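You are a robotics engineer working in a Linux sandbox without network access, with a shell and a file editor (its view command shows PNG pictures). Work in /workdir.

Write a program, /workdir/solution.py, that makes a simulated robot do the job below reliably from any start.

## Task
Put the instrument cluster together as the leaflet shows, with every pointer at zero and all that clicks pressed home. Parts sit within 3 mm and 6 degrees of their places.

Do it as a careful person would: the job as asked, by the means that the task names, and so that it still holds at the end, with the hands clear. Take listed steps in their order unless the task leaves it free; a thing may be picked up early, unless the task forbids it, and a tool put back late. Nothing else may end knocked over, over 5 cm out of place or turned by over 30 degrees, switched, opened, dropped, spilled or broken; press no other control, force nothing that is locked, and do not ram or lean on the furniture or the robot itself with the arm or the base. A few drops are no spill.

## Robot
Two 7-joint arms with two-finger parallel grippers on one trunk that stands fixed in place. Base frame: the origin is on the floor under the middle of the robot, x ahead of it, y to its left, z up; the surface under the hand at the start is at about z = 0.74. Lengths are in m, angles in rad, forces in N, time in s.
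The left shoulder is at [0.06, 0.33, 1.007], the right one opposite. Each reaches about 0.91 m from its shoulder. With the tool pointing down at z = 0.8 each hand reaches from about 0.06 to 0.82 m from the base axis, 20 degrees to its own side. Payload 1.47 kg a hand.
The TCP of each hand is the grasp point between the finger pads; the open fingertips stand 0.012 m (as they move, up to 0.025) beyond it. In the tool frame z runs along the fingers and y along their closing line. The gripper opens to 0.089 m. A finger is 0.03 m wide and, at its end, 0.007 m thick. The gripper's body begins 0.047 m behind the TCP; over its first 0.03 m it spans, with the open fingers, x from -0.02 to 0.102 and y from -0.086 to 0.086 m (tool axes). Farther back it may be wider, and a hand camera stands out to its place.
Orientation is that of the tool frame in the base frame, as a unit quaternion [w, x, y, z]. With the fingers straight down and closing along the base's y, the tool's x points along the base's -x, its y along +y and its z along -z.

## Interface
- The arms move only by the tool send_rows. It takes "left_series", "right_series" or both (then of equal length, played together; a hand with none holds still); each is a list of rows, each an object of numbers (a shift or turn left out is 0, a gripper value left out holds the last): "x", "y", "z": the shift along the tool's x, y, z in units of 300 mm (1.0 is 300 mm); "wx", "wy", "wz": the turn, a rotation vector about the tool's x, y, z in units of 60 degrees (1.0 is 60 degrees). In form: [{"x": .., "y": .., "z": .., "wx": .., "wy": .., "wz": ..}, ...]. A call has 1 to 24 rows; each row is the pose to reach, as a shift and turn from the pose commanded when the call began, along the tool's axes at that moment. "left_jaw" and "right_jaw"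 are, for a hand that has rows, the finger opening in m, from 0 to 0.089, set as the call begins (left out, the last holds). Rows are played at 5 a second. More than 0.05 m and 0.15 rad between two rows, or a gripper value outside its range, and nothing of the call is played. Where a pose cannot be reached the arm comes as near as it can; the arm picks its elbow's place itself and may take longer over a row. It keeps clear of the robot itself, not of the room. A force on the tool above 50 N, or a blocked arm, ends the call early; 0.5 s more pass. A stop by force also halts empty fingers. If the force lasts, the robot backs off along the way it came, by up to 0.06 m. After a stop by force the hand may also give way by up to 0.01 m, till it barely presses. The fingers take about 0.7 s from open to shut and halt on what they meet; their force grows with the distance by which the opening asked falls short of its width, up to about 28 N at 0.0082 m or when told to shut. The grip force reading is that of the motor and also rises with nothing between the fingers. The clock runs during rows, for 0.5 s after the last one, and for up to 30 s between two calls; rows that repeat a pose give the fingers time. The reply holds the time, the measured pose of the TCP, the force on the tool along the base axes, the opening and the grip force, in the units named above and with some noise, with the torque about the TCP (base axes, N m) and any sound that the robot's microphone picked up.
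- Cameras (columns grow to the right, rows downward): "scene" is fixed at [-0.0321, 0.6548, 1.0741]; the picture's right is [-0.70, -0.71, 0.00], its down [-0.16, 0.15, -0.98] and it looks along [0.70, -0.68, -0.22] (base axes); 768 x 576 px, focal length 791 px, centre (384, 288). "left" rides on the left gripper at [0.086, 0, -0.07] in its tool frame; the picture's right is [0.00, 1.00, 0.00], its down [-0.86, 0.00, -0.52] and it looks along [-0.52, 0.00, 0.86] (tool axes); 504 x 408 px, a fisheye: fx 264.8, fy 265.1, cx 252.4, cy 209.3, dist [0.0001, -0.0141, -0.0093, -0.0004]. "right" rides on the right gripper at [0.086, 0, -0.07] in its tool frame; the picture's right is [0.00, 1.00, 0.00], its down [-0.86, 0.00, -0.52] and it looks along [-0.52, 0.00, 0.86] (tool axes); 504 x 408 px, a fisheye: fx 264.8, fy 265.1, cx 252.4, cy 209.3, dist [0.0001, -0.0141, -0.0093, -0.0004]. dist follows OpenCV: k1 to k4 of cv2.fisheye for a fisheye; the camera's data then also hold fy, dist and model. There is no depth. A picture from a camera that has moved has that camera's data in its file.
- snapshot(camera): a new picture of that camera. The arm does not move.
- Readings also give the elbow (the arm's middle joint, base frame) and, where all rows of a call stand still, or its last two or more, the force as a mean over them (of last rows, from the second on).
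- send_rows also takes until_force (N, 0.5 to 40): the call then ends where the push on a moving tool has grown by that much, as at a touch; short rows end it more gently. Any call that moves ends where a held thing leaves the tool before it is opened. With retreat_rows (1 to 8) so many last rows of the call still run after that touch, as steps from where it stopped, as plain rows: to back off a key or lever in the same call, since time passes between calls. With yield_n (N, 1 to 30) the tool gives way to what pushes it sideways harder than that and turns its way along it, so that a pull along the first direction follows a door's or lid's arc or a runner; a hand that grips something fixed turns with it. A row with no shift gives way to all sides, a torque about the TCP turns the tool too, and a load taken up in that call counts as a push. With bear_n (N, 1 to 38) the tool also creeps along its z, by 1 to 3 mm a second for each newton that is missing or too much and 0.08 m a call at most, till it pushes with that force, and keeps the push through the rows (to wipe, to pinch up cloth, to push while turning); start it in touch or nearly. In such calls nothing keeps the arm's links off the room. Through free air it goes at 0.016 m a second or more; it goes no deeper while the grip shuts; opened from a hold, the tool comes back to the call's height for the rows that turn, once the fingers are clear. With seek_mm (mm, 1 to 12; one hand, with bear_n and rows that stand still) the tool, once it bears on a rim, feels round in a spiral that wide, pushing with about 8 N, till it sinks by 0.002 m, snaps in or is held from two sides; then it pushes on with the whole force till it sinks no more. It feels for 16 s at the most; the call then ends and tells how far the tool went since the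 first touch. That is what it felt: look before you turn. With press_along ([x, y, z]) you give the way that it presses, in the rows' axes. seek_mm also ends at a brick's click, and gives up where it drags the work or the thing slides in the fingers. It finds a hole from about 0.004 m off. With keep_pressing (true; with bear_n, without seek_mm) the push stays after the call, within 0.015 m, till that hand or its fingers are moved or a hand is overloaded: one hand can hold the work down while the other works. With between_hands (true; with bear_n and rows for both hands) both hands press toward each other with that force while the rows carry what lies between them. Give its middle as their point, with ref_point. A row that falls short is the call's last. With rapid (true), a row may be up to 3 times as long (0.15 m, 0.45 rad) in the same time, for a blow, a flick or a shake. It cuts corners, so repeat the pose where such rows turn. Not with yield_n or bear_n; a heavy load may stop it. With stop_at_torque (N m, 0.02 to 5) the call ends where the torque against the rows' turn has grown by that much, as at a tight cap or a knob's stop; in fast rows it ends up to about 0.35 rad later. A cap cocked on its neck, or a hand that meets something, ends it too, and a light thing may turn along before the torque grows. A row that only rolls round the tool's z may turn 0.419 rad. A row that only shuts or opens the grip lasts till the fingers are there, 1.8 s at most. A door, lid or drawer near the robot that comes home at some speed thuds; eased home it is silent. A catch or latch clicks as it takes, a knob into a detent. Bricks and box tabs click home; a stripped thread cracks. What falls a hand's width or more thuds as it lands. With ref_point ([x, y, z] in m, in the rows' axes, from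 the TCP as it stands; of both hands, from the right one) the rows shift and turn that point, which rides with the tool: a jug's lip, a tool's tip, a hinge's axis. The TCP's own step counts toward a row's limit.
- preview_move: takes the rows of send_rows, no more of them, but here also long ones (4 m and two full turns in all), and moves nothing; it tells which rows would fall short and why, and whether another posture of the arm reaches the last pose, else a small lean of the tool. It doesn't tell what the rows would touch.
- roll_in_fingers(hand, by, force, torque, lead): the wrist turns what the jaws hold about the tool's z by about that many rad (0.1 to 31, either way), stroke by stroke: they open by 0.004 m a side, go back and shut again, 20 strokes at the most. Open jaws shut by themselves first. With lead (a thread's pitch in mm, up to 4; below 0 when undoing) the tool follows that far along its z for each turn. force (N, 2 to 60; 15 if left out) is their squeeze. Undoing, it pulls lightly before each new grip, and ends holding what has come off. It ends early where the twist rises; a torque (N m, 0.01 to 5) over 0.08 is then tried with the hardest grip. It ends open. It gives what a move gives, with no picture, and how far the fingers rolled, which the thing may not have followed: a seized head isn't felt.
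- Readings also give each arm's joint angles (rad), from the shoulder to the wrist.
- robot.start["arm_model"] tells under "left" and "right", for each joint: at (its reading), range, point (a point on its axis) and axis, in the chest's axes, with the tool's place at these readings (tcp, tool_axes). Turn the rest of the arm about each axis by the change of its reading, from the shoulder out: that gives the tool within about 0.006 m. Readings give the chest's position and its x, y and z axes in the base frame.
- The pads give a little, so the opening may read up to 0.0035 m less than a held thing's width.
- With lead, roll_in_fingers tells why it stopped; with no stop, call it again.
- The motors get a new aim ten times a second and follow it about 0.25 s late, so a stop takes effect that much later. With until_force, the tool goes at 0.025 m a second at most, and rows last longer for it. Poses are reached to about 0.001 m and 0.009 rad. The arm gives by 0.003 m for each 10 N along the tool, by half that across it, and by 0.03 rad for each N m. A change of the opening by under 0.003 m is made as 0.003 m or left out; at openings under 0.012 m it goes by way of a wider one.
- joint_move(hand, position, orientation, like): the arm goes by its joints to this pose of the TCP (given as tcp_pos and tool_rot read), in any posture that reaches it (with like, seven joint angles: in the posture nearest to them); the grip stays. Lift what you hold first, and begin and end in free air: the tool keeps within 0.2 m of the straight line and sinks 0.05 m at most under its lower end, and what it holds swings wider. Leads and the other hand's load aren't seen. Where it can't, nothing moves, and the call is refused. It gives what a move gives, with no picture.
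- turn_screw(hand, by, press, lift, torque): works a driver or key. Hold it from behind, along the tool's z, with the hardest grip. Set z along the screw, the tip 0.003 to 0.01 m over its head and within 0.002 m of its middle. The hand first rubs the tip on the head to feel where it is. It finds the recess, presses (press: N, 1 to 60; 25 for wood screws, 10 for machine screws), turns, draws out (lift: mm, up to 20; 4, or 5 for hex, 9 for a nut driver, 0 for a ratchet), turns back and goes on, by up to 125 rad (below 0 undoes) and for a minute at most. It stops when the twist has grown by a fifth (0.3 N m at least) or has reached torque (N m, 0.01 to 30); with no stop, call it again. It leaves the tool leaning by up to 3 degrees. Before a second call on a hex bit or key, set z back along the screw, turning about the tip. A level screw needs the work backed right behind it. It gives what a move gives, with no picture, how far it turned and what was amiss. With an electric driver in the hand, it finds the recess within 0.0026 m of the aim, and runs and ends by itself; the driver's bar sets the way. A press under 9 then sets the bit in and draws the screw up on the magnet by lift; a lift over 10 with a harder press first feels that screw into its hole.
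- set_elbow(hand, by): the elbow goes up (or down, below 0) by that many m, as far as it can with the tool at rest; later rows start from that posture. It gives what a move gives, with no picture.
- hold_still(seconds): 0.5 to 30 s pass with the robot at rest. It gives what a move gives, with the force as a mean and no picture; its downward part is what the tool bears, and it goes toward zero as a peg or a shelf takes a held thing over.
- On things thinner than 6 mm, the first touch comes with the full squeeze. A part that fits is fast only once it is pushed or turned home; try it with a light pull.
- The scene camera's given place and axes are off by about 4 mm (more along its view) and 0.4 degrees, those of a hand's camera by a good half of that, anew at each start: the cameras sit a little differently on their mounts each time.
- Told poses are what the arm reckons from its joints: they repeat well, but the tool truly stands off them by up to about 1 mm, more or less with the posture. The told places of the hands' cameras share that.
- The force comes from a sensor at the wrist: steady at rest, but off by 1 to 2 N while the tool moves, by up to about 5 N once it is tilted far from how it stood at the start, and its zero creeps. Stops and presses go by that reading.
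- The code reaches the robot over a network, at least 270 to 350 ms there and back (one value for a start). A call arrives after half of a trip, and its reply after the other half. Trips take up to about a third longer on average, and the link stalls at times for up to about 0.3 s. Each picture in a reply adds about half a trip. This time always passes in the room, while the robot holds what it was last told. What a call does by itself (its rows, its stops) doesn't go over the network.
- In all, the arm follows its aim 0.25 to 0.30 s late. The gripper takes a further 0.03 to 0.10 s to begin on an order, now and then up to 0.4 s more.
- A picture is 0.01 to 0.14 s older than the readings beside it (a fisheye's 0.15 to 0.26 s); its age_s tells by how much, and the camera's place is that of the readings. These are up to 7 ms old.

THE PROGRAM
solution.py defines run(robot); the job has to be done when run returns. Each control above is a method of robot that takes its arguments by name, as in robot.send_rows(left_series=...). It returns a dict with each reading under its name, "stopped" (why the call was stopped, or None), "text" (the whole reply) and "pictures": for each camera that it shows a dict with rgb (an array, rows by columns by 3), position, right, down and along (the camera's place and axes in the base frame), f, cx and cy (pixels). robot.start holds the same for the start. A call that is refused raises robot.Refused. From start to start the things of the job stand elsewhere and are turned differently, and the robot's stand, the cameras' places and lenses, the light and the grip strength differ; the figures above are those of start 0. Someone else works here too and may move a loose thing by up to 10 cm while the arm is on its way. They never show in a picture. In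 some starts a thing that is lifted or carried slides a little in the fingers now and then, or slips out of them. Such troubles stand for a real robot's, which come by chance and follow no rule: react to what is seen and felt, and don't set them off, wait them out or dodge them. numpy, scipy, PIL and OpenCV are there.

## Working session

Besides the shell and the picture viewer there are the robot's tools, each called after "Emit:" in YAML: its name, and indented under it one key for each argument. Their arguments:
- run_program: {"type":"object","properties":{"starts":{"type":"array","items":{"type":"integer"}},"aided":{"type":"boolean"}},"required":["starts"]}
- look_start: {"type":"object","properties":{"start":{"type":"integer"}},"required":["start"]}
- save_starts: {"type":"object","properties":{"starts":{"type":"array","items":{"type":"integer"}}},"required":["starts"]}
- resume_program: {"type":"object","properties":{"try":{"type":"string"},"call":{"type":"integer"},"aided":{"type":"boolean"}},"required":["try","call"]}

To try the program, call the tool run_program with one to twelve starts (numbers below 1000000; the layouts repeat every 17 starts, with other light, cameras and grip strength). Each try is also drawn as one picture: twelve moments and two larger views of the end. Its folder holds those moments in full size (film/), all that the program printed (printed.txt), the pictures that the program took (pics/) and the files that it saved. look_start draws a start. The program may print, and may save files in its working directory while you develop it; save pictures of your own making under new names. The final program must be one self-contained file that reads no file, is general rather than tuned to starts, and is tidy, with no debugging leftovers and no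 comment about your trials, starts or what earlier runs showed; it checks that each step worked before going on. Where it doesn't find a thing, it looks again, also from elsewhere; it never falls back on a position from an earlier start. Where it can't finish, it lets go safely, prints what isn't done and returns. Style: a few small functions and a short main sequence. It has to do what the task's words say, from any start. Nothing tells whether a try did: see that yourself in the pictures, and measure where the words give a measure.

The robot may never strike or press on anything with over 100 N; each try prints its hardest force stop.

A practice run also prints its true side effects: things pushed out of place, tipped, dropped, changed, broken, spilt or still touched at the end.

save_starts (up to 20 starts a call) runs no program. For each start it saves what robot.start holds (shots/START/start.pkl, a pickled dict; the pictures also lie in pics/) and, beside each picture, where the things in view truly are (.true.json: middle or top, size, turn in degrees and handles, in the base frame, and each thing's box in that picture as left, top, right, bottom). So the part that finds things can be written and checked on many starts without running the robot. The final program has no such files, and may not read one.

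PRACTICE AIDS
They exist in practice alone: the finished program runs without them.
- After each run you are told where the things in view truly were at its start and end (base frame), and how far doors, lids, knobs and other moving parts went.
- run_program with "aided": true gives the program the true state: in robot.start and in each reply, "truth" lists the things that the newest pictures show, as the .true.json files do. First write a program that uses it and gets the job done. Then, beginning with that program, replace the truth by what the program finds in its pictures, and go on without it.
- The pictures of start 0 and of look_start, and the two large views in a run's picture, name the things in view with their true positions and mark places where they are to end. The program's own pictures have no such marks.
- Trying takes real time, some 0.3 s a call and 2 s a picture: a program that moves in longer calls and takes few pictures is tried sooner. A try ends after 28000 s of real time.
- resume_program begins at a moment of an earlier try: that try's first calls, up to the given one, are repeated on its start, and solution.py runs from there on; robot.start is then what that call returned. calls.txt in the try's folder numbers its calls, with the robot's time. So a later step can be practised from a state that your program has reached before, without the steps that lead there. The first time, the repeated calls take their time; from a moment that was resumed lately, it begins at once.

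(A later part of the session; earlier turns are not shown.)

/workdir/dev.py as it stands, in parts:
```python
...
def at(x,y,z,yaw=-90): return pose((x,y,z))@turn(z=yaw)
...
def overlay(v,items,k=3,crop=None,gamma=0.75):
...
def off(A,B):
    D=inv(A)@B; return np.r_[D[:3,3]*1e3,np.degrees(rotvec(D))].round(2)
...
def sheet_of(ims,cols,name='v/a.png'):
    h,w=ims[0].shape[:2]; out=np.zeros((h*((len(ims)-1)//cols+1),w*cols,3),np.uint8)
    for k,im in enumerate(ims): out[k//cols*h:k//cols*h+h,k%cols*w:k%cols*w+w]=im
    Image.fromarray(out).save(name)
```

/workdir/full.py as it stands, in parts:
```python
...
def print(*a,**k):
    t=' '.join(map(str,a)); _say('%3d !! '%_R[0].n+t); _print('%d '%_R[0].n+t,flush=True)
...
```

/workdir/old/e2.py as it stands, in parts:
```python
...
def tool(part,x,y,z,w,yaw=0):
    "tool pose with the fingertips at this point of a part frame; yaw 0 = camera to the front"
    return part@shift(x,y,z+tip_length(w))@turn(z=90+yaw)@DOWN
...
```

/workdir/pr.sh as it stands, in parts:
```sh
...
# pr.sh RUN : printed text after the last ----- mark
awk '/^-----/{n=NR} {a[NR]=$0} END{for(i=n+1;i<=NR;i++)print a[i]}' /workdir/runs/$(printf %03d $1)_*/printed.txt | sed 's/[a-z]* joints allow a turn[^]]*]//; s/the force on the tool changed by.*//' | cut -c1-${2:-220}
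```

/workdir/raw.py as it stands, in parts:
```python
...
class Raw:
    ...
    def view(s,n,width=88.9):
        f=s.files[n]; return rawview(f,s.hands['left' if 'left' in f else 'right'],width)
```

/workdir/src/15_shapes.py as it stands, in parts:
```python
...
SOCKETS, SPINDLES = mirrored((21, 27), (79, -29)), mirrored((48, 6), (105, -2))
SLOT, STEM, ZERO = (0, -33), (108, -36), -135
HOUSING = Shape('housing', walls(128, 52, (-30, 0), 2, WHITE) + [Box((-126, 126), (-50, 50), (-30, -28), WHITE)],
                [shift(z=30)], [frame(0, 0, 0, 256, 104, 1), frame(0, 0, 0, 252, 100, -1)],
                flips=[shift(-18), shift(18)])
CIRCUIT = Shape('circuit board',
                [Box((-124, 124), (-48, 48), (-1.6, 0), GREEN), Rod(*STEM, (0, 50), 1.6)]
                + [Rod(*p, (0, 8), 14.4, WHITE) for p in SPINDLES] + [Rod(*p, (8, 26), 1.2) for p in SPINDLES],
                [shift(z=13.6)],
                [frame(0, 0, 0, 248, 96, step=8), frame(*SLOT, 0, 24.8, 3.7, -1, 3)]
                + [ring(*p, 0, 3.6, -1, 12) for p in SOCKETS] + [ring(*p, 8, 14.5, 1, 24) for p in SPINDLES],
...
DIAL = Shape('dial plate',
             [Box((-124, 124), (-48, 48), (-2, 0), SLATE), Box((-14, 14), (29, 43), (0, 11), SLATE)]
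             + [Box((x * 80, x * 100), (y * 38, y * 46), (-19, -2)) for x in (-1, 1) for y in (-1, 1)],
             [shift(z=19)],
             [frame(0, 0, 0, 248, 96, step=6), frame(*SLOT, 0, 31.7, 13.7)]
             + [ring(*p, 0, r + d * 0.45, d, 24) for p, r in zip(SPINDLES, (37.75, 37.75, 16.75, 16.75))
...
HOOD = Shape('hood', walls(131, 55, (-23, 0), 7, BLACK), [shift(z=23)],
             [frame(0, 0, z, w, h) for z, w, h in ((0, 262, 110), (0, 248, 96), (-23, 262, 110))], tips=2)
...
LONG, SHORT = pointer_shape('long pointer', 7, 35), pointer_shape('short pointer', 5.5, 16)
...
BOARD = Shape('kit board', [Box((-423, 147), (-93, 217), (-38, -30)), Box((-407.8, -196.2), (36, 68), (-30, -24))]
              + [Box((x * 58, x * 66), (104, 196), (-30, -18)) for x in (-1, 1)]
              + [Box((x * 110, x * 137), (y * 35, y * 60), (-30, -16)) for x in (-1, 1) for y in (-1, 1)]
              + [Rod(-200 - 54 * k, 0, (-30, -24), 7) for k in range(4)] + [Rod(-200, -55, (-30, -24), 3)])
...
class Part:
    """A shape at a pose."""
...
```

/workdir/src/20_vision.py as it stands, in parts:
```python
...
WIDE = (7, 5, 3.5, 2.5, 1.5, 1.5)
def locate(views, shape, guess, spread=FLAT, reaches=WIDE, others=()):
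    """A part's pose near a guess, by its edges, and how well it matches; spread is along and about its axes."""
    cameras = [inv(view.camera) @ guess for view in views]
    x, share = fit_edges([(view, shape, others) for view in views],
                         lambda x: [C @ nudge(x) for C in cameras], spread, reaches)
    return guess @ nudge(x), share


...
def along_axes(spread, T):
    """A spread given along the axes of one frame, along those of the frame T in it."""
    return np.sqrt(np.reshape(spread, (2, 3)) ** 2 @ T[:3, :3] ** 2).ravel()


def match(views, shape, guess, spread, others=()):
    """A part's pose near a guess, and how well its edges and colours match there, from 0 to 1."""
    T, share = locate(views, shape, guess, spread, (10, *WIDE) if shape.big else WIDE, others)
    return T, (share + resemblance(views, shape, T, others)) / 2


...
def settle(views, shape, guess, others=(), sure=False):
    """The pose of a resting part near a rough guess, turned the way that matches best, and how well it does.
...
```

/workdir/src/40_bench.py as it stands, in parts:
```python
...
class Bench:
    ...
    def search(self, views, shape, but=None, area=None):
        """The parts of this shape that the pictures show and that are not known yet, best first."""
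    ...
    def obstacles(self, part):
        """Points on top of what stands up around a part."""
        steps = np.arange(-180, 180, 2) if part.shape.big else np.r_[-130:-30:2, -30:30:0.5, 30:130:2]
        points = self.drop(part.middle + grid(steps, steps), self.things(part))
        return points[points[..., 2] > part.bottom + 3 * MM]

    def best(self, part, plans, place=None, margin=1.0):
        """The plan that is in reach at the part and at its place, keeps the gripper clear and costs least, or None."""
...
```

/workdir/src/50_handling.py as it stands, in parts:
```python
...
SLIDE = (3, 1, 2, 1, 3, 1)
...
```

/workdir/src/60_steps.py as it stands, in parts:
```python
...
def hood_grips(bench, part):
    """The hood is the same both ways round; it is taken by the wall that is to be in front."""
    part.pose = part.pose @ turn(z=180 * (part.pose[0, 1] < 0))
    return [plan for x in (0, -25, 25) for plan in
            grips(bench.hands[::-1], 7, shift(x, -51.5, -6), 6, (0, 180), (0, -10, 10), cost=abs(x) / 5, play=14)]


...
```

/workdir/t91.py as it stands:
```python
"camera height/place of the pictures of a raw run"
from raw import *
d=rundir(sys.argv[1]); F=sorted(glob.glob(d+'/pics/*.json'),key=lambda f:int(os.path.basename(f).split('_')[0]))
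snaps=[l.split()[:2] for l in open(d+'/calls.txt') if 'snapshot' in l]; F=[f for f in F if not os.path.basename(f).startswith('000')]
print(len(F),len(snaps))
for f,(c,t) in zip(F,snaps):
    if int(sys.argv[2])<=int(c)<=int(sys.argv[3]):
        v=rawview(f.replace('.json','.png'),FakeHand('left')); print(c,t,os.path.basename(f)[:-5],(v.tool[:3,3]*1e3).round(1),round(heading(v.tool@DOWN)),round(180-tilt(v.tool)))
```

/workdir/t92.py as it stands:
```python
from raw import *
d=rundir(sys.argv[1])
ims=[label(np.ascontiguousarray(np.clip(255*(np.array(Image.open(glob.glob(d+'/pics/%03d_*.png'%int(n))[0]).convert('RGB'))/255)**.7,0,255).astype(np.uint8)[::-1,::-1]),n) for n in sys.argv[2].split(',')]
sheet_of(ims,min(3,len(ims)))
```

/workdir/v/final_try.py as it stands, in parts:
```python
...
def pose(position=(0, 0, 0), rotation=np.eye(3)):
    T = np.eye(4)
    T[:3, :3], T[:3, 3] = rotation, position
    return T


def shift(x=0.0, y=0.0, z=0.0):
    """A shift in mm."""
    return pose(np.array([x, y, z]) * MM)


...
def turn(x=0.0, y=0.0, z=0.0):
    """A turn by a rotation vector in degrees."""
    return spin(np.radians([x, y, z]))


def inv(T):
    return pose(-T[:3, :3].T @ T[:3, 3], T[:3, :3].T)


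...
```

View /workdir/v/a.png

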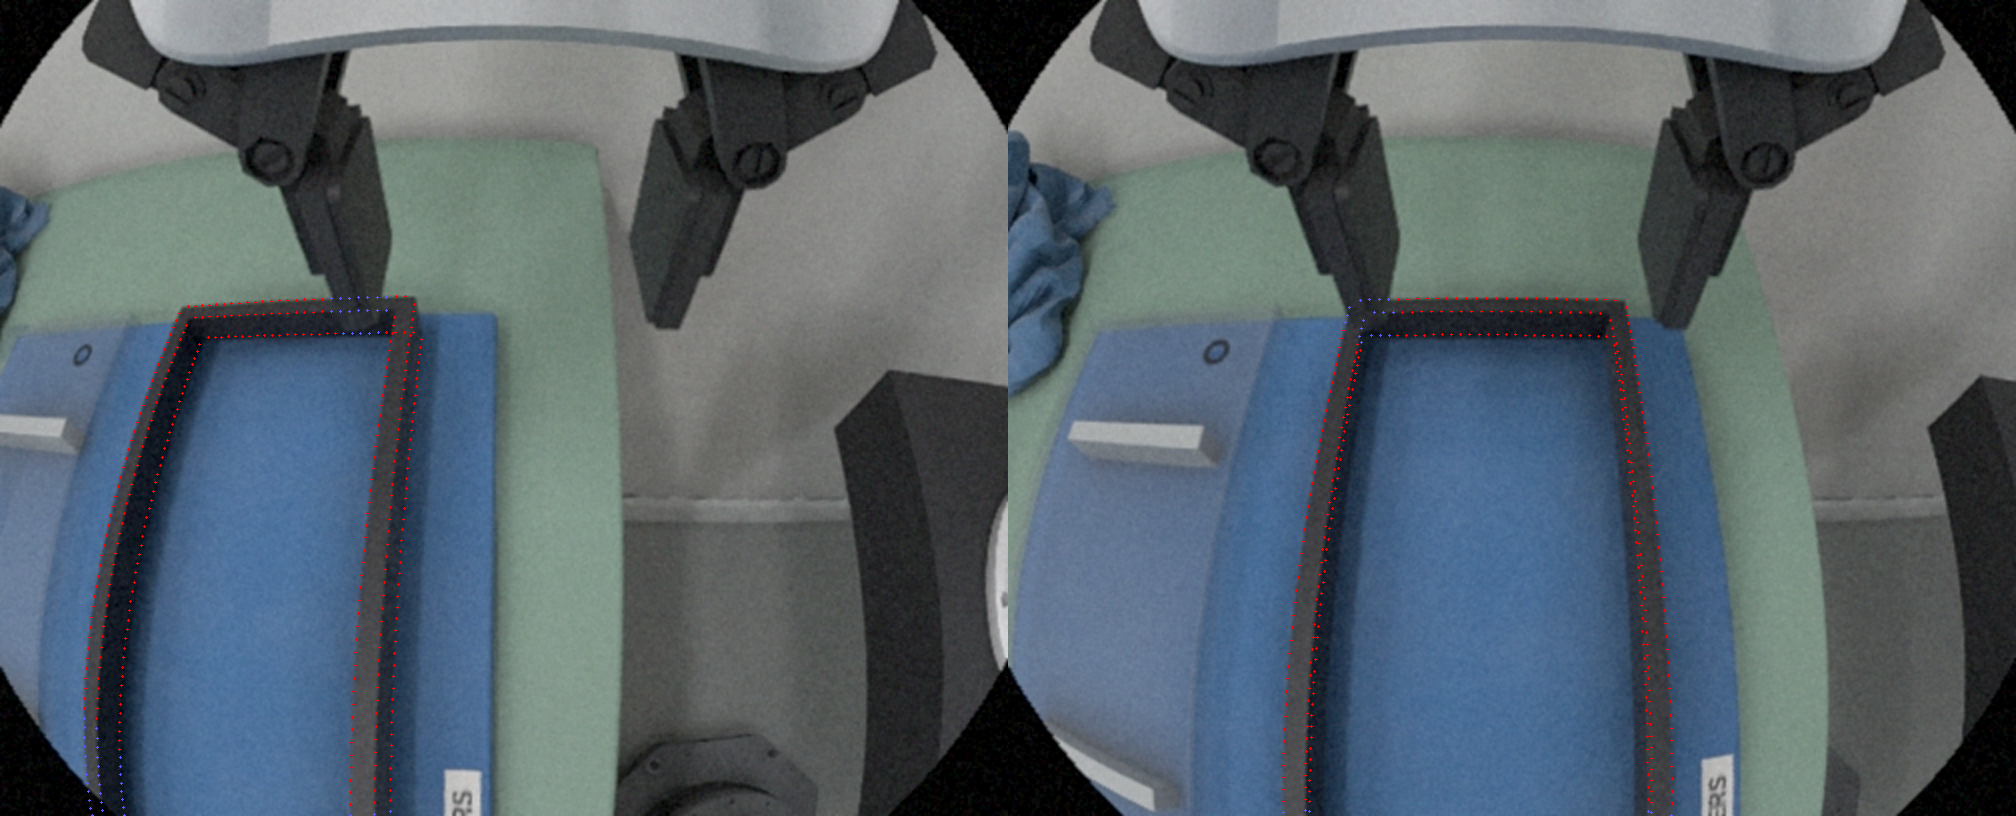

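```bash
cd /workdir && cat > t93.py <<'EOF'
from raw import *
H=at(.453,.02,.778); R=Raw('35:88',H); B=R.B; B.fixed=[Part(HOUSING,H),Part(BOARD,H),Part(CIRCUIT,H@shift(z=-20.5)),Part(DIAL,H@shift(z=-1.3))]
B.fixed+=[Part(LONG if k<2 else SHORT,H@shift(*SPINDLES[k],10)@turn(z=ZERO)) for k in range(4)]
home=H@shift(z=18.2)
V=[R.view(n,60) for n in (848,850)]
T,s=locate(V,HOOD,home,(2,2,2,1,1,1),WIDE,B.fixed[:1]); print('check',off(home,T),s)
for x in (-7,0,7):
    T,q=match(V,HOOD,home@shift(x),(6,6,2,2,2,4),B.fixed[:1]); print(x,off(home,T),q)
S=[R.view(n) for n in (889,893,897,901,905,911,915,919,923,927,931,935,939)]
for area in (None,(B.fixed[3].pose[:3,3],150)):
    P=B.search(S,HOOD,area=area); print([off(home,p.pose) for p in P])
    for p in P[:1]:
        print(B.best(p,hood_grips(B,p),home)); pts=B.obstacles(p); print(len(pts),p.bottom)
        T,q=settle([R.view(n,60) for n in (952,954)],HOOD,p.pose,B.fixed,True); print(off(home,T),q); p.pose=T; print(B.best(p,hood_grips(B,p),home),p.bottom)
EOF
OMP_NUM_THREADS=1 python3 t93.py; python3 t91.py 35:72 560 1300 | awk '{printf "%s; ", $0} END {print ""}' | sed 's/  */ /g' | cut -c1-6000
```

```text
check [ 1.07 -0.47  0.91  0.23 -1.36 -0.04] 0.8611898016997167
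-7 [-5.97 -0.41  0.8   0.05 -1.34 -0.05] 0.9416883795869685
0 [ 1.06 -0.48  0.91  0.26 -1.36 -0.04] 0.8110735785973497
7 [ 1.06 -0.48  0.91  0.25 -1.36 -0.04] 0.8110678110470304
[array([ -16.55,   -0.27,  -23.5 ,    9.27,   -2.32, -177.76])]
None
32400 0.7347419099180316
[-13.15   3.21 -22.8   -1.43  -4.21   1.22] 0.6176096498007511
None 0.7394753387039241
[array([ -6.13,  -0.86,   0.84,  -2.21,   0.28, 179.93])]
Plan(hand=<dev.Hand object at 0x7fdff58a0550>, grip=array([[-1.   ,  0.   ,  0.   , -0.   ],
       [ 0.   ,  1.   ,  0.   , -0.052],
       [-0.   ,  0.   , -1.   ,  0.014],
       [ 0.   ,  0.   ,  0.   ,  1.   ]]), width=7, opening=21, cost=np.float64(1.2500855401051985), rough=False, slack=0.0)
6308 0.7706604405465028
[-6.02 -1.38  0.83 -0.06 -1.26 -0.09] 0.9164799450713899
Plan(hand=<dev.Hand object at 0x7fdff58a0550>, grip=array([[-1.   ,  0.   ,  0.   , -0.   ],
       [ 0.   ,  1.   ,  0.   , -0.052],
       [-0.   ,  0.   , -1.   ,  0.014],
       [ 0.   ,  0.   ,  0.   ,  1.   ]]), width=7, opening=21, cost=np.float64(1.2500847313089647), rough=False, slack=0.0) 0.7710969395033297
165 165; 561 1012.3 617_left [726. 380.5 895.2] 180 20; 565 1018.5 621_left [696.5 129.1 895.6] 180 20; 569 1023.6 625_left [465.7 130.4 894.9] 180 20; 573 1051.2 629_left [533.7 351.5 854.5] 134 0; 575 1053.6 631_left [475.9 296.5 854.8] 134 0; 577 1057.3 633_left [552.7 274.1 810.4] 134 0; 586 1072.6 643_left [552.3 123.8 842.4] 135 0; 596 1087.4 653_left [553.2 124.3 833. ] 134 0; 606 1104.3 663_left [552.2 126.5 852. ] 134 0; 610 1109.9 667_left [536.6 251.6 850. ] 180 0; 612 1112.5 669_left [536.1 171.5 850.1] 180 0; 622 1134.5 680_left [669.5 197.4 849.3] 37 0; 624 1137.0 682_left [622. 261.4 850.3] 37 0; 634 1158.5 692_left [620.5 155. 850.2] 10 0; 636 1161.0 694_left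 [606.5 233.8 850.9] 10 0; 638 1166.6 696_left [544.5 187.4 804.8] -5 0; 647 1183.4 706_left [551.4 -85. 842.5] 135 0; 758 1353.1 819_right [ 393.3 -400.7 944.5] 180 20; 762 1359.6 823_right [ 623.7 -400.7 945.1] 180 20; 768 1369.6 829_left [465.3 381.1 894.8] 180 20; 772 1374.1 833_left [595.8 380.1 893.8] -180 20; 776 1378.9 837_left [725.6 379.9 894.5] 180 20; 780 1383.5 842_left [695.4 130.5 894.9] 180 20; 784 1388.6 846_left [466.3 130.1 894.8] 180 20; 788 1408.0 850_left [477.4 162.9 850.5] -132 0; 790 1410.6 852_left [536.8 107.4 849.9] -132 0; 792 1414.3 854_left [554.6 186.3 805.7] -135 0; 801 1429.3 863_left [550.6 -84.1 840.8] 135 0; 909 1589.5 973_right [ 394.4 -401.2 945.4] 180 20; 913 1596.3 977_right [ 624.3 -400. 944.7] 180 20; 919 1604.9 983_left [465.8 380.3 894.9] 180 20; 923 1609.7 987_left [595.2 380.4 895. ] 180 20; 927 1614.5 992_left [725.8 380.3 894.5] 180 20; 931 1621.0 996_left [695.8 129.2 894.7] 180 20; 935 1625.9 1000_left [466.3 129.9 894.6] 180 20; 939 1651.8 1004_left [506.1 308.9 850.1] 114 0; 941 1654.3 1006_left [434.8 276. 850.2] 114 0; 953 1678.8 1018_left [471.3 324. 850.1] 136 0; 955 1681.2 1020_left [416.2 266.8 850.1] 136 0; 959 1690.2 1024_left [494.2 249.1 805.2] 97 0; 968 1704.7 1034_left [552.6 -84. 841.5] 135 0; 1041 1812.6 1108_left [547.2 -82.3 829.4] 136 0; 1049 1824.2 1116_left [550.6 -84.8 829.9] 135 0; 1067 1857.4 1134_right [ 393.2 -400.8 944.7] 180 20; 1071 1862.3 1138_right [ 622.8 -401.3 945. ] 180 20; 1077 1870.8 1144_left [466. 381.2 894.9] 180 20; 1081 1875.4 1148_left [595.6 380.4 894.4] 180 20; 1085 1880.3 1152_left [725.5 380.1 895.1] 180 20; 1089 1884.9 1157_left [695.5 130. 894.6] -180 20; 1093 1889.9 1161_left [465.5 130. 894.6] -180 20; 1099 1909.2 1167_right [ 393.5 -401.4 944.8] -180 20; 1103 1914.3 1171_right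 [ 623.6 -400.5 944.7] -180 20; 1107 1920.6 1175_right [694.8 -98.9 945.6] -180 20; 1111 1925.9 1179_right [524.9 -30.6 944.3] 180 20; 1115 1931.4 1183_right [415.5 -99.5 944.7] 180 20; 1121 1940.1 1189_left [464.9 380.2 894.7] 180 20; 1125 1944.7 1193_left [596. 380.5 895.6] 180 20; 1129 1949.5 1197_left [725.5 380.2 894.8] -180 20; 1133 1955.8 1201_left [695.8 130. 894.7] 180 20; 1137 1960.6 1205_left [466.3 130.1 895.2] 180 20; 1141 1965.1 1209_left [535.1 40.7 894.6] 180 20; 1145 1970.0 1213_left [396. 270.2 894.7] 180 20; 1149 1975.3 1217_left [545.4 519.8 895. ] 180 20; 1153 2011.7 1222_left [500.7 -11.8 877.6] 157 0; 1155 2014.1 1224_left [470.2 -84.5 876.7] 157 0; 1167 2037.0 1236_left [486.2 -2.2 878.4] 163 0; 1169 2039.4 1238_left [462.9 -77.8 878.5] 163 0; 1171 2042.9 1240_left [539.9 -57.9 833.5] 143 0; 1178 2054.4 1247_left [553. -84.8 841.4] 135 0; 1219 2115.0 1289_left [549.8 -82. 830.4] 136 0; 1227 2126.7 1297_left [551.1 -85. 830.5] 135 0; 1235 2138.1 1305_left [549.9 -85.6 829.9] 135 0; 
```

```bash
cd /workdir && python3 t91.py 35:72 490 560; python3 t91.py 35:91 430 620 | awk '{printf "%s; ", $0} END {print ""}' | sed 's/  */ /g'; python3 t92.py 35:72 667,680,692,696,706,854,863,1024,1034
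```

```text
165 165
494 910.3 548_left [559.7 -28.9 829. ] 135 0
502 922.0 556_left [559.3 -28.4 829.4] 135 0
510 934.0 564_left [559.  -28.7 829.2] 135 0
520 951.3 574_left [559.5 -29.5 852. ] 135 0
524 957.6 579_left [533.6 460.2 854.2] 134 0
526 960.8 581_left [476.8 404.1 855.6] 134 0
528 964.3 583_left [552.9 382.2 810.8] 135 0
543 987.5 598_right [ 392.7 -400.4  944.4] 180 20
547 992.4 602_right [ 622.7 -400.5  944.7] 180 20
553 1002.3 608_left [465.5 380.  894.7] 180 20
557 1006.9 612_left [595.8 380.7 895.8] 180 20
123 123; 435 778.9 486_left [408.8 -33. 852.8] 139 1; 439 784.8 490_left [382.6 198.7 855. ] 136 0; 441 788.1 492_left [325.4 141.9 855.4] 135 0; 443 791.8 494_left [403.6 120.8 811.5] 135 1; 452 805.4 503_left [ 409.2 -126.8 842. ] 134 0; 462 820.1 514_left [ 411.5 -129.5 831.2] 135 0; 472 837.1 524_left [ 409.8 -127.8 852.6] 135 0; 476 843.6 528_left [383.5 360.4 853.5] 135 0; 478 845.9 530_left [326.8 305.2 854.1] 135 0; 480 850.2 532_left [403.6 283.7 811.2] 135 0; 493 871.1 546_right [ 393.5 -399.7 945. ] 180 20; 497 877.7 550_right [ 623.7 -399.2 944.9] -180 20; 503 886.8 556_left [386.7 267.5 894.3] -180 20; 505 889.2 558_left [446.6 280.8 895.1] -180 20; 509 893.6 562_left [577. 281. 894.8] 180 20; 513 898.3 567_left [546.9 30.7 894.9] -180 20; 517 902.8 571_left [317.5 30.3 894.3] 180 20; 521 924.5 575_left [384.3 252.1 854.4] 134 0; 523 927.0 577_left [326.6 197.3 854. ] 134 0; 525 930.7 579_left [403.5 174.6 811.4] 134 0; 534 944.1 588_left [402.4 26.2 843.4] 135 0; 544 958.9 599_left [402.6 24.3 830.2] 135 0; 554 975.1 609_left [402.4 24.2 852.1] 135 0; 558 980.4 613_left [350. 250.2 850. ] 180 0; 560 982.8 615_left [351. 170.9 850. ] 180 0; 578 1016.3 634_left [423.3 282. 861.2] 115 8; 580 1018.9 636_left [352. 247.8 860.5] 115 8; 582 1024.8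 638_left [420.4 205.4 807. ] 112 8; 591 1039.4 647_left [ 396.8 -179.5 845. ] 135 8; 600 1053.2 657_left [ 400.3 -184.3 832.8] 135 8; 610 1070.4 667_left [ 402.3 -186. 852.3] 135 0; 617 1083.5 674_right [393.1 -9.3 881.5] 90 0; 619 1086.0 676_right [313.6 -9.1 882.6] 90 0; 
```

View /workdir/v/a.png

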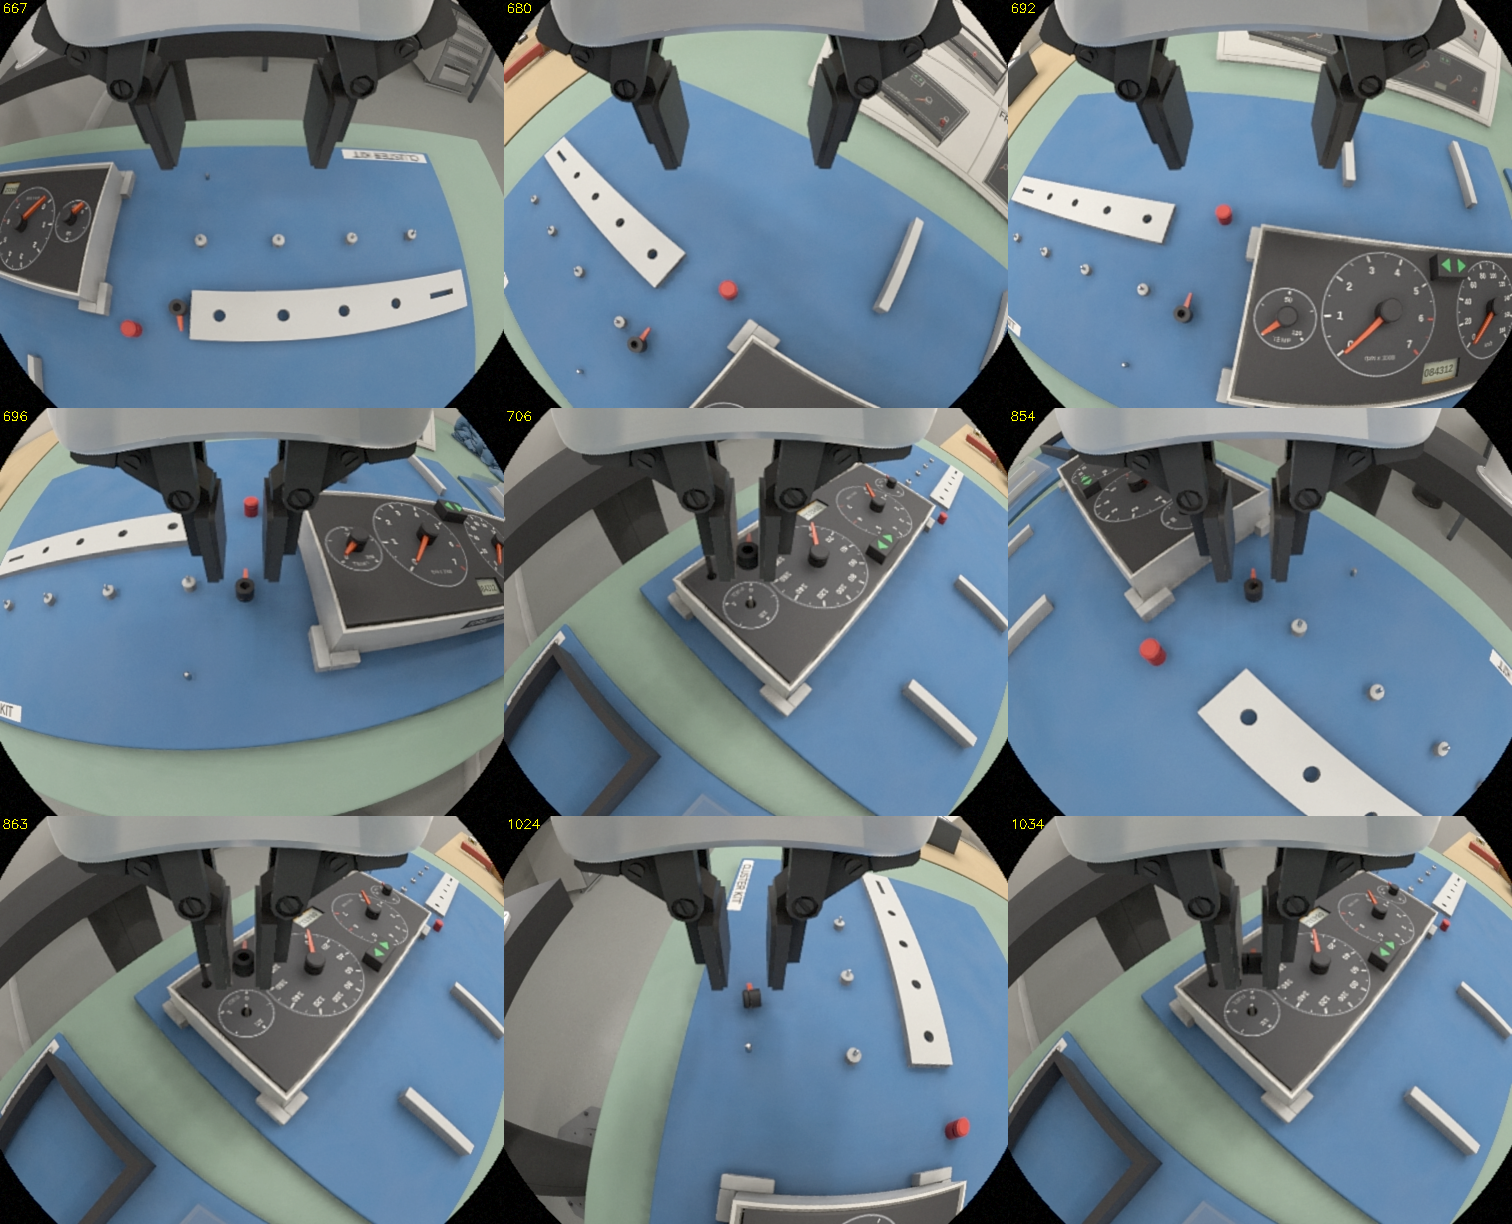

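```bash
cd /workdir && grep -H "slipped" runs/0{28,29,30,31,32,33,34,35}_*/printed.txt | sed 's#runs/##; s#/printed.txt##'; ls -d runs/0{28,29,30,31,32,33,34,35}_* | wc -l; sed -n 526,543p runs/035_start72/calls.txt | tr '\n' ';'; echo; sed -n 478,493p runs/035_start91/calls.txt| tr '\n' ';'; cat devlog.py
```

```text
028_start4:191 display: the display slipped
029_start35:126 display: the display slipped
031_start51:182 lamp: the lamp slipped
031_start59:334 lamp: the lamp slipped
033_start68:328 lamp: the lamp slipped
034_start66:155 lamp: the lamp slipped
035_start72:pointer: the short pointer slipped
035_start72:left hand: the short pointer slipped
035_start91:pointer: the short pointer slipped
90
526 960.8 s snapshot;527 963.9 s send_rows;528 964.3 s snapshot;529 966.4 s send_rows;530 967.9 s send_rows;531 970.7 s send_rows;532 972.2 s send_rows;533 973.7 s send_rows;534 975.0 s send_rows;535 976.7 s joint_move;536 978.0 s send_rows;537 979.3 s send_rows;538 981.3 s joint_move;539 982.6 s send_rows;540 984.3 s send_rows;541 985.9 s joint_move;542 987.1 s send_rows;543 987.5 s snapshot;
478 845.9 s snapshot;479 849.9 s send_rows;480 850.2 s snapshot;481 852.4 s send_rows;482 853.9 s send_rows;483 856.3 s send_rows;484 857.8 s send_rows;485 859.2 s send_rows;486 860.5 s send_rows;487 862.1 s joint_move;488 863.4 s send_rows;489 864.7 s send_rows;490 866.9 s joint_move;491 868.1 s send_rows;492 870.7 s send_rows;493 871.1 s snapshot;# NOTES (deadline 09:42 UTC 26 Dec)


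import pickle as _pk, glob as _glob, os as _os
from PIL import Image as _Image
np.set_printoptions(suppress=True,precision=3,linewidth=200)
def show(T): return np.r_[T[:3,3]*1e3,heading(T),np.degrees(np.arccos(np.clip(T[2,2],-1,1)))].round(2)
def off(A,B):
    D=inv(A)@B; return np.r_[D[:3,3]*1e3,np.degrees(rotvec(D))].round(2)
def at(x,y,z,yaw=-90): return pose((x,y,z))@turn(z=yaw)
class Logged:
    """development only: records every call and reply; replays an earlier log up to a call"""
    def __init__(s,robot,replay=None):
        s._r=robot; s.Refused=robot.Refused; s.n=0; s.f=open('log.pkl','wb'); s.old=[]; _os.makedirs('lp',exist_ok=True)
        if replay:
            s.dir=sorted(_glob.glob('/workdir/runs/'+(replay[0] if isinstance(replay[0],str) else '%03d_*'%replay[0])))[0]; f=open(s.dir+'/log.pkl','rb')
            s.old=[_pk.load(f) for k in range(replay[1]+1)]
            s.start=s._old('start',{})
        else:
            s.start=robot.start; s._put('start',{},robot.start)
    def _old(s,name,kw):
        n,was,kw0,d=s.old[s.n]
        assert was==name,(n,was,name)
        _pk.dump((n,was,kw0,d),s.f); s.f.flush()
        if 'refused' in d: raise s.Refused(d['refused'])
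        d=dict(d); d['pictures']={c:dict(p,rgb=np.array(_Image.open(_glob.glob('/workdir/runs/*/lp/'+p['key'])[0]).convert('RGB'))) for c,p in d['pictures'].items()}
        return d
    def _put(s,name,kw,r):
        d={k:v for k,v in r.items() if k!='pictures'}; d['pictures']={}
        for c,p in (r.get('pictures') or {}).items():
            key='%03d_%s_%s.png'%(s.n,c,_os.urandom(3).hex()); cv2.imwrite('lp/'+key,p['rgb'][...,::-1],[cv2.IMWRITE_PNG_COMPRESSION,1])
            d['pictures'][c]=dict({a:b for a,b in p.items() if a!='rgb'},key=key)
        _pk.dump((s.n,name,kw,d),s.f); s.f.flush()
    def __getattr__(s,name):
        fn=getattr(s._r,name)
        def call(**kw):
            s.n+=1
            if s.n<len(s.old): return s._old(name,kw)
            try: r=fn(**kw)
            except s.Refused as e:
                s._put(name,kw,{'refused':str(e)}); raise
            s._put(name,kw,r); return r
        return call
def told(h):
    import re
    t=[l for l in h.text.split('\n') if not re.match(r'(left_|right_|time_s|chest|.* joints allow)',l)]
    print('  ',h.robot.n,h.side,show(h.pose)[:3],'F',h.force,'w',round(h.width,1),' | '.join(t)[:400])
```

```bash
cd /workdir && cat > t93.py <<'EOF'
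from raw import *
H=at(.453,.02,.778); R=Raw('35:88',H); B=R.B; B.fixed=[Part(HOUSING,H),Part(BOARD,H),Part(CIRCUIT,H@shift(z=-20.5)),Part(DIAL,H@shift(z=-1.3))]
home=H@shift(z=18.2)
T,q=settle([R.view(n,60) for n in (1164,1166)],HOOD,home@shift(-6,0,1),B.fixed,True); print(off(home,T),q)
v=R.view(1168,21); tool=v.tool@shift(z=28); G=inv(T)@tool; print(off(np.eye(4),G))
ims=[]
for n in (1175,1177,1179,1184):
    v=R.view(n,7); T0=v.tool@inv(G); T1,s=locate([v],HOOD,T0,along_axes(SLIDE,inv(G))); print(n,off(T0,T1),s,off(home,T0))
    ims.append(overlay(v,[(HOOD,T0),(HOOD,T1)],2))
sheet_of(ims[:2],2)
EOF
OMP_NUM_THREADS=1 python3 t93.py;  python3 t91.py 35:94 90 640 | awk '{printf "%s; ", $0} END {print ""}' | sed 's/  */ /g; s/_left/L/g; s/_right/R/g; s/\.[0-9]* / /g; s/\.[0-9]*\]/]/g'
```

```text
[-6.07 -0.33  0.65  0.12 -1.27 -0.12] 0.9358542691383054
[  -0.33  -50.84   13.56    0.06 -179.91   -0.93]
1175 [ 0.02  0.76  1.33  0.36  0.21 -0.04] 0.847457627118644 [-5.52 -0.95 64.58 -0.32 -1.55 -0.13]
1177 [-0.01  0.91  1.03  0.55  0.41  0.2 ] 0.847457627118644 [-2.    1.23 41.6  -0.61 -0.23 -0.06]
1179 [ 0.02  0.56  1.28  0.54  0.13 -0.15] 0.8632478632478633 [-2.52  1.99  7.91 -0.59 -0.21 -0.05]
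1184 [ 0.01  0.72  1.76  0.91  0.15 -0.01] 0.9152542372881356 [-2.45  1.94  2.17 -0.87 -0.16 -0.01]
171 171; 94 176 116L [401 302 850] -98 0; 96 178 118L [481 292 850] -97 0; 98 184 120L [449 365 799] -97 0; 113 215 138L [538 169 850] 90 0; 115 217 140L [460 167 850 ] 90 0; 117 223 142L [500 98 803] 90 0; 129 244 156R [567 50 914] 90 30; 131 246 158R [498 51 915] 89 30; 143 270 172R [475 -81 832] 0 0; 160 299 191L [672 174 851] 177 15; 162 302 193L [668 94 849] 177 15; 164 306 195L [731 130 797] 176 15; 179 338 212L [407 123 849] 180 0; 181 341 214L [408 42 850] 180 0; 183 344 216L [477 80 802] -179 0; 185 347 218L [406 118 849] -179 0; 187 349 220L [409 37 850] -179 0; 193 364 227R [ 393 -400 944] 180 20; 197 371 232R [ 624 -400 944] -180 20; 203 381 238L [415 280 894] 180 20; 207 386 242L [546 280 894] 180 20; 211 390 247L [675 280 894] 180 20; 215 395 251L [645 30 895 ] -180 20; 219 400 255L [415 30 895 ] 180 20; 223 436 260L [676 149 850 ] 170 15; 225 439 262L [664 70 851] 170 15; 227 443 264L [731 101 796] 160 15; 242 472 280L [407 123 849] -180 0; 244 475 282L [407 42 849] 180 0; 246 478 284L [478 84 803] -176 0; 260 505 300R [567 56 911] 90 30; 262 507 302R [498 56 910] 90 30; 274 529 315R [524 -65 827] -140 0; 291 559 333L [694 93 850] 167 15; 293 561 335L [676 16 850] 167 15; 295 565 338L [743 41 797] 162 15; 310 597 354L [407 122 850] -180 0; 312 600 356L [408 43 850] -180 0; 314 603 358L [479 82 802] 179 0; 328 629 374R [568 55 911] 90 30; 330 632 376R [497 55 910] 90 30; 342 652 388R [524 -96 826] 140 0; 359 683 406L [373 29 850] -105 0; 361 686 408L [451 8 850] -105 0; 363 689 410L [430 84 802] -106 0; 378 717 426L [408 122 850] -180 0; 380 719 428L [408 42 850] 180 0; 382 723 430L [478 82 803] 179 0; 396 749 446R [567 56 911] 90 30; 398 751 448R [497 56 911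] 90 30; 410 775 460R [480 -6 826] -30 0; 427 817 478L [485 152 850] -180 0; 429 819 481L [486 73 849] 180 0; 437 842 489R [ 393 -400 945 ] 180 20; 441 847 493R [ 622 -400 944] 180 20; 447 855 499L [415 279 896 ] -180 20; 451 860 503L [546 279 895 ] -180 20; 455 865 508L [674 280 894] -180 20; 459 870 512L [645 30 895] -180 20; 463 875 516L [416 29 894] -180 20; 467 909 521L [485 154 849] 180 0; 469 912 523L [485 73 851] 180 0; 475 931 529R [ 393 -400 944] -180 20; 479 936 533R [ 623 -400 945 ] 180 20; 485 946 539L [415 279 895] -180 20; 489 950 543L [545 279 894] -180 20; 493 955 547L [675 280 895] -180 20; 497 959 552L [645 29 895 ] -180 20; 501 964 556L [415 29 895] -180 20; 505 999 560L [485 153 849] 180 0; 507 1002 562L [485 73 850] 180 0; 513 1023 569R [ 393 -400 945] -180 20; 517 1027 573R [ 622 -400 945] 180 20; 523 1036 579L [416 280 894] -180 20; 527 1040 583L [544 279 894] -180 20; 531 1045 587L [675 279 895] -180 20; 535 1049 591L [646 29 895] 180 20; 539 1054 595L [416 30 895] 180 20; 543 1090 600L [514 47 850] -90 35; 545 1092 602L [596 47 850] -90 35; 547 1099 604L [554 90 802] -90 35; 560 1124 617L [408 122 849] 180 0; 562 1126 619L [407 42 850] 180 0; 564 1130 621L [478 78 803] -173 0; 578 1157 637R [566 55 912] 90 30; 580 1159 639R [497 55 911] 90 30; 592 1179 651R [ 478 -153 826] 60 0; 609 1210 669L [468 -40 876] -180 0; 611 1213 671L [ 469 -119 875] -180 0; 615 1217 675L [619 244 866] 180 0; 617 1220 677L [619 164 865] 180 0; 619 1223 679L [688 204 822 ] 180 0; 626 1234 686L [689 204 875 ] 180 0; 629 1237 689L [538 -81 852] 180 1; 631 1239 691L [539 -81 845] 180 1; 640 1256 700L [433 -40 878] 180 0; 
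```

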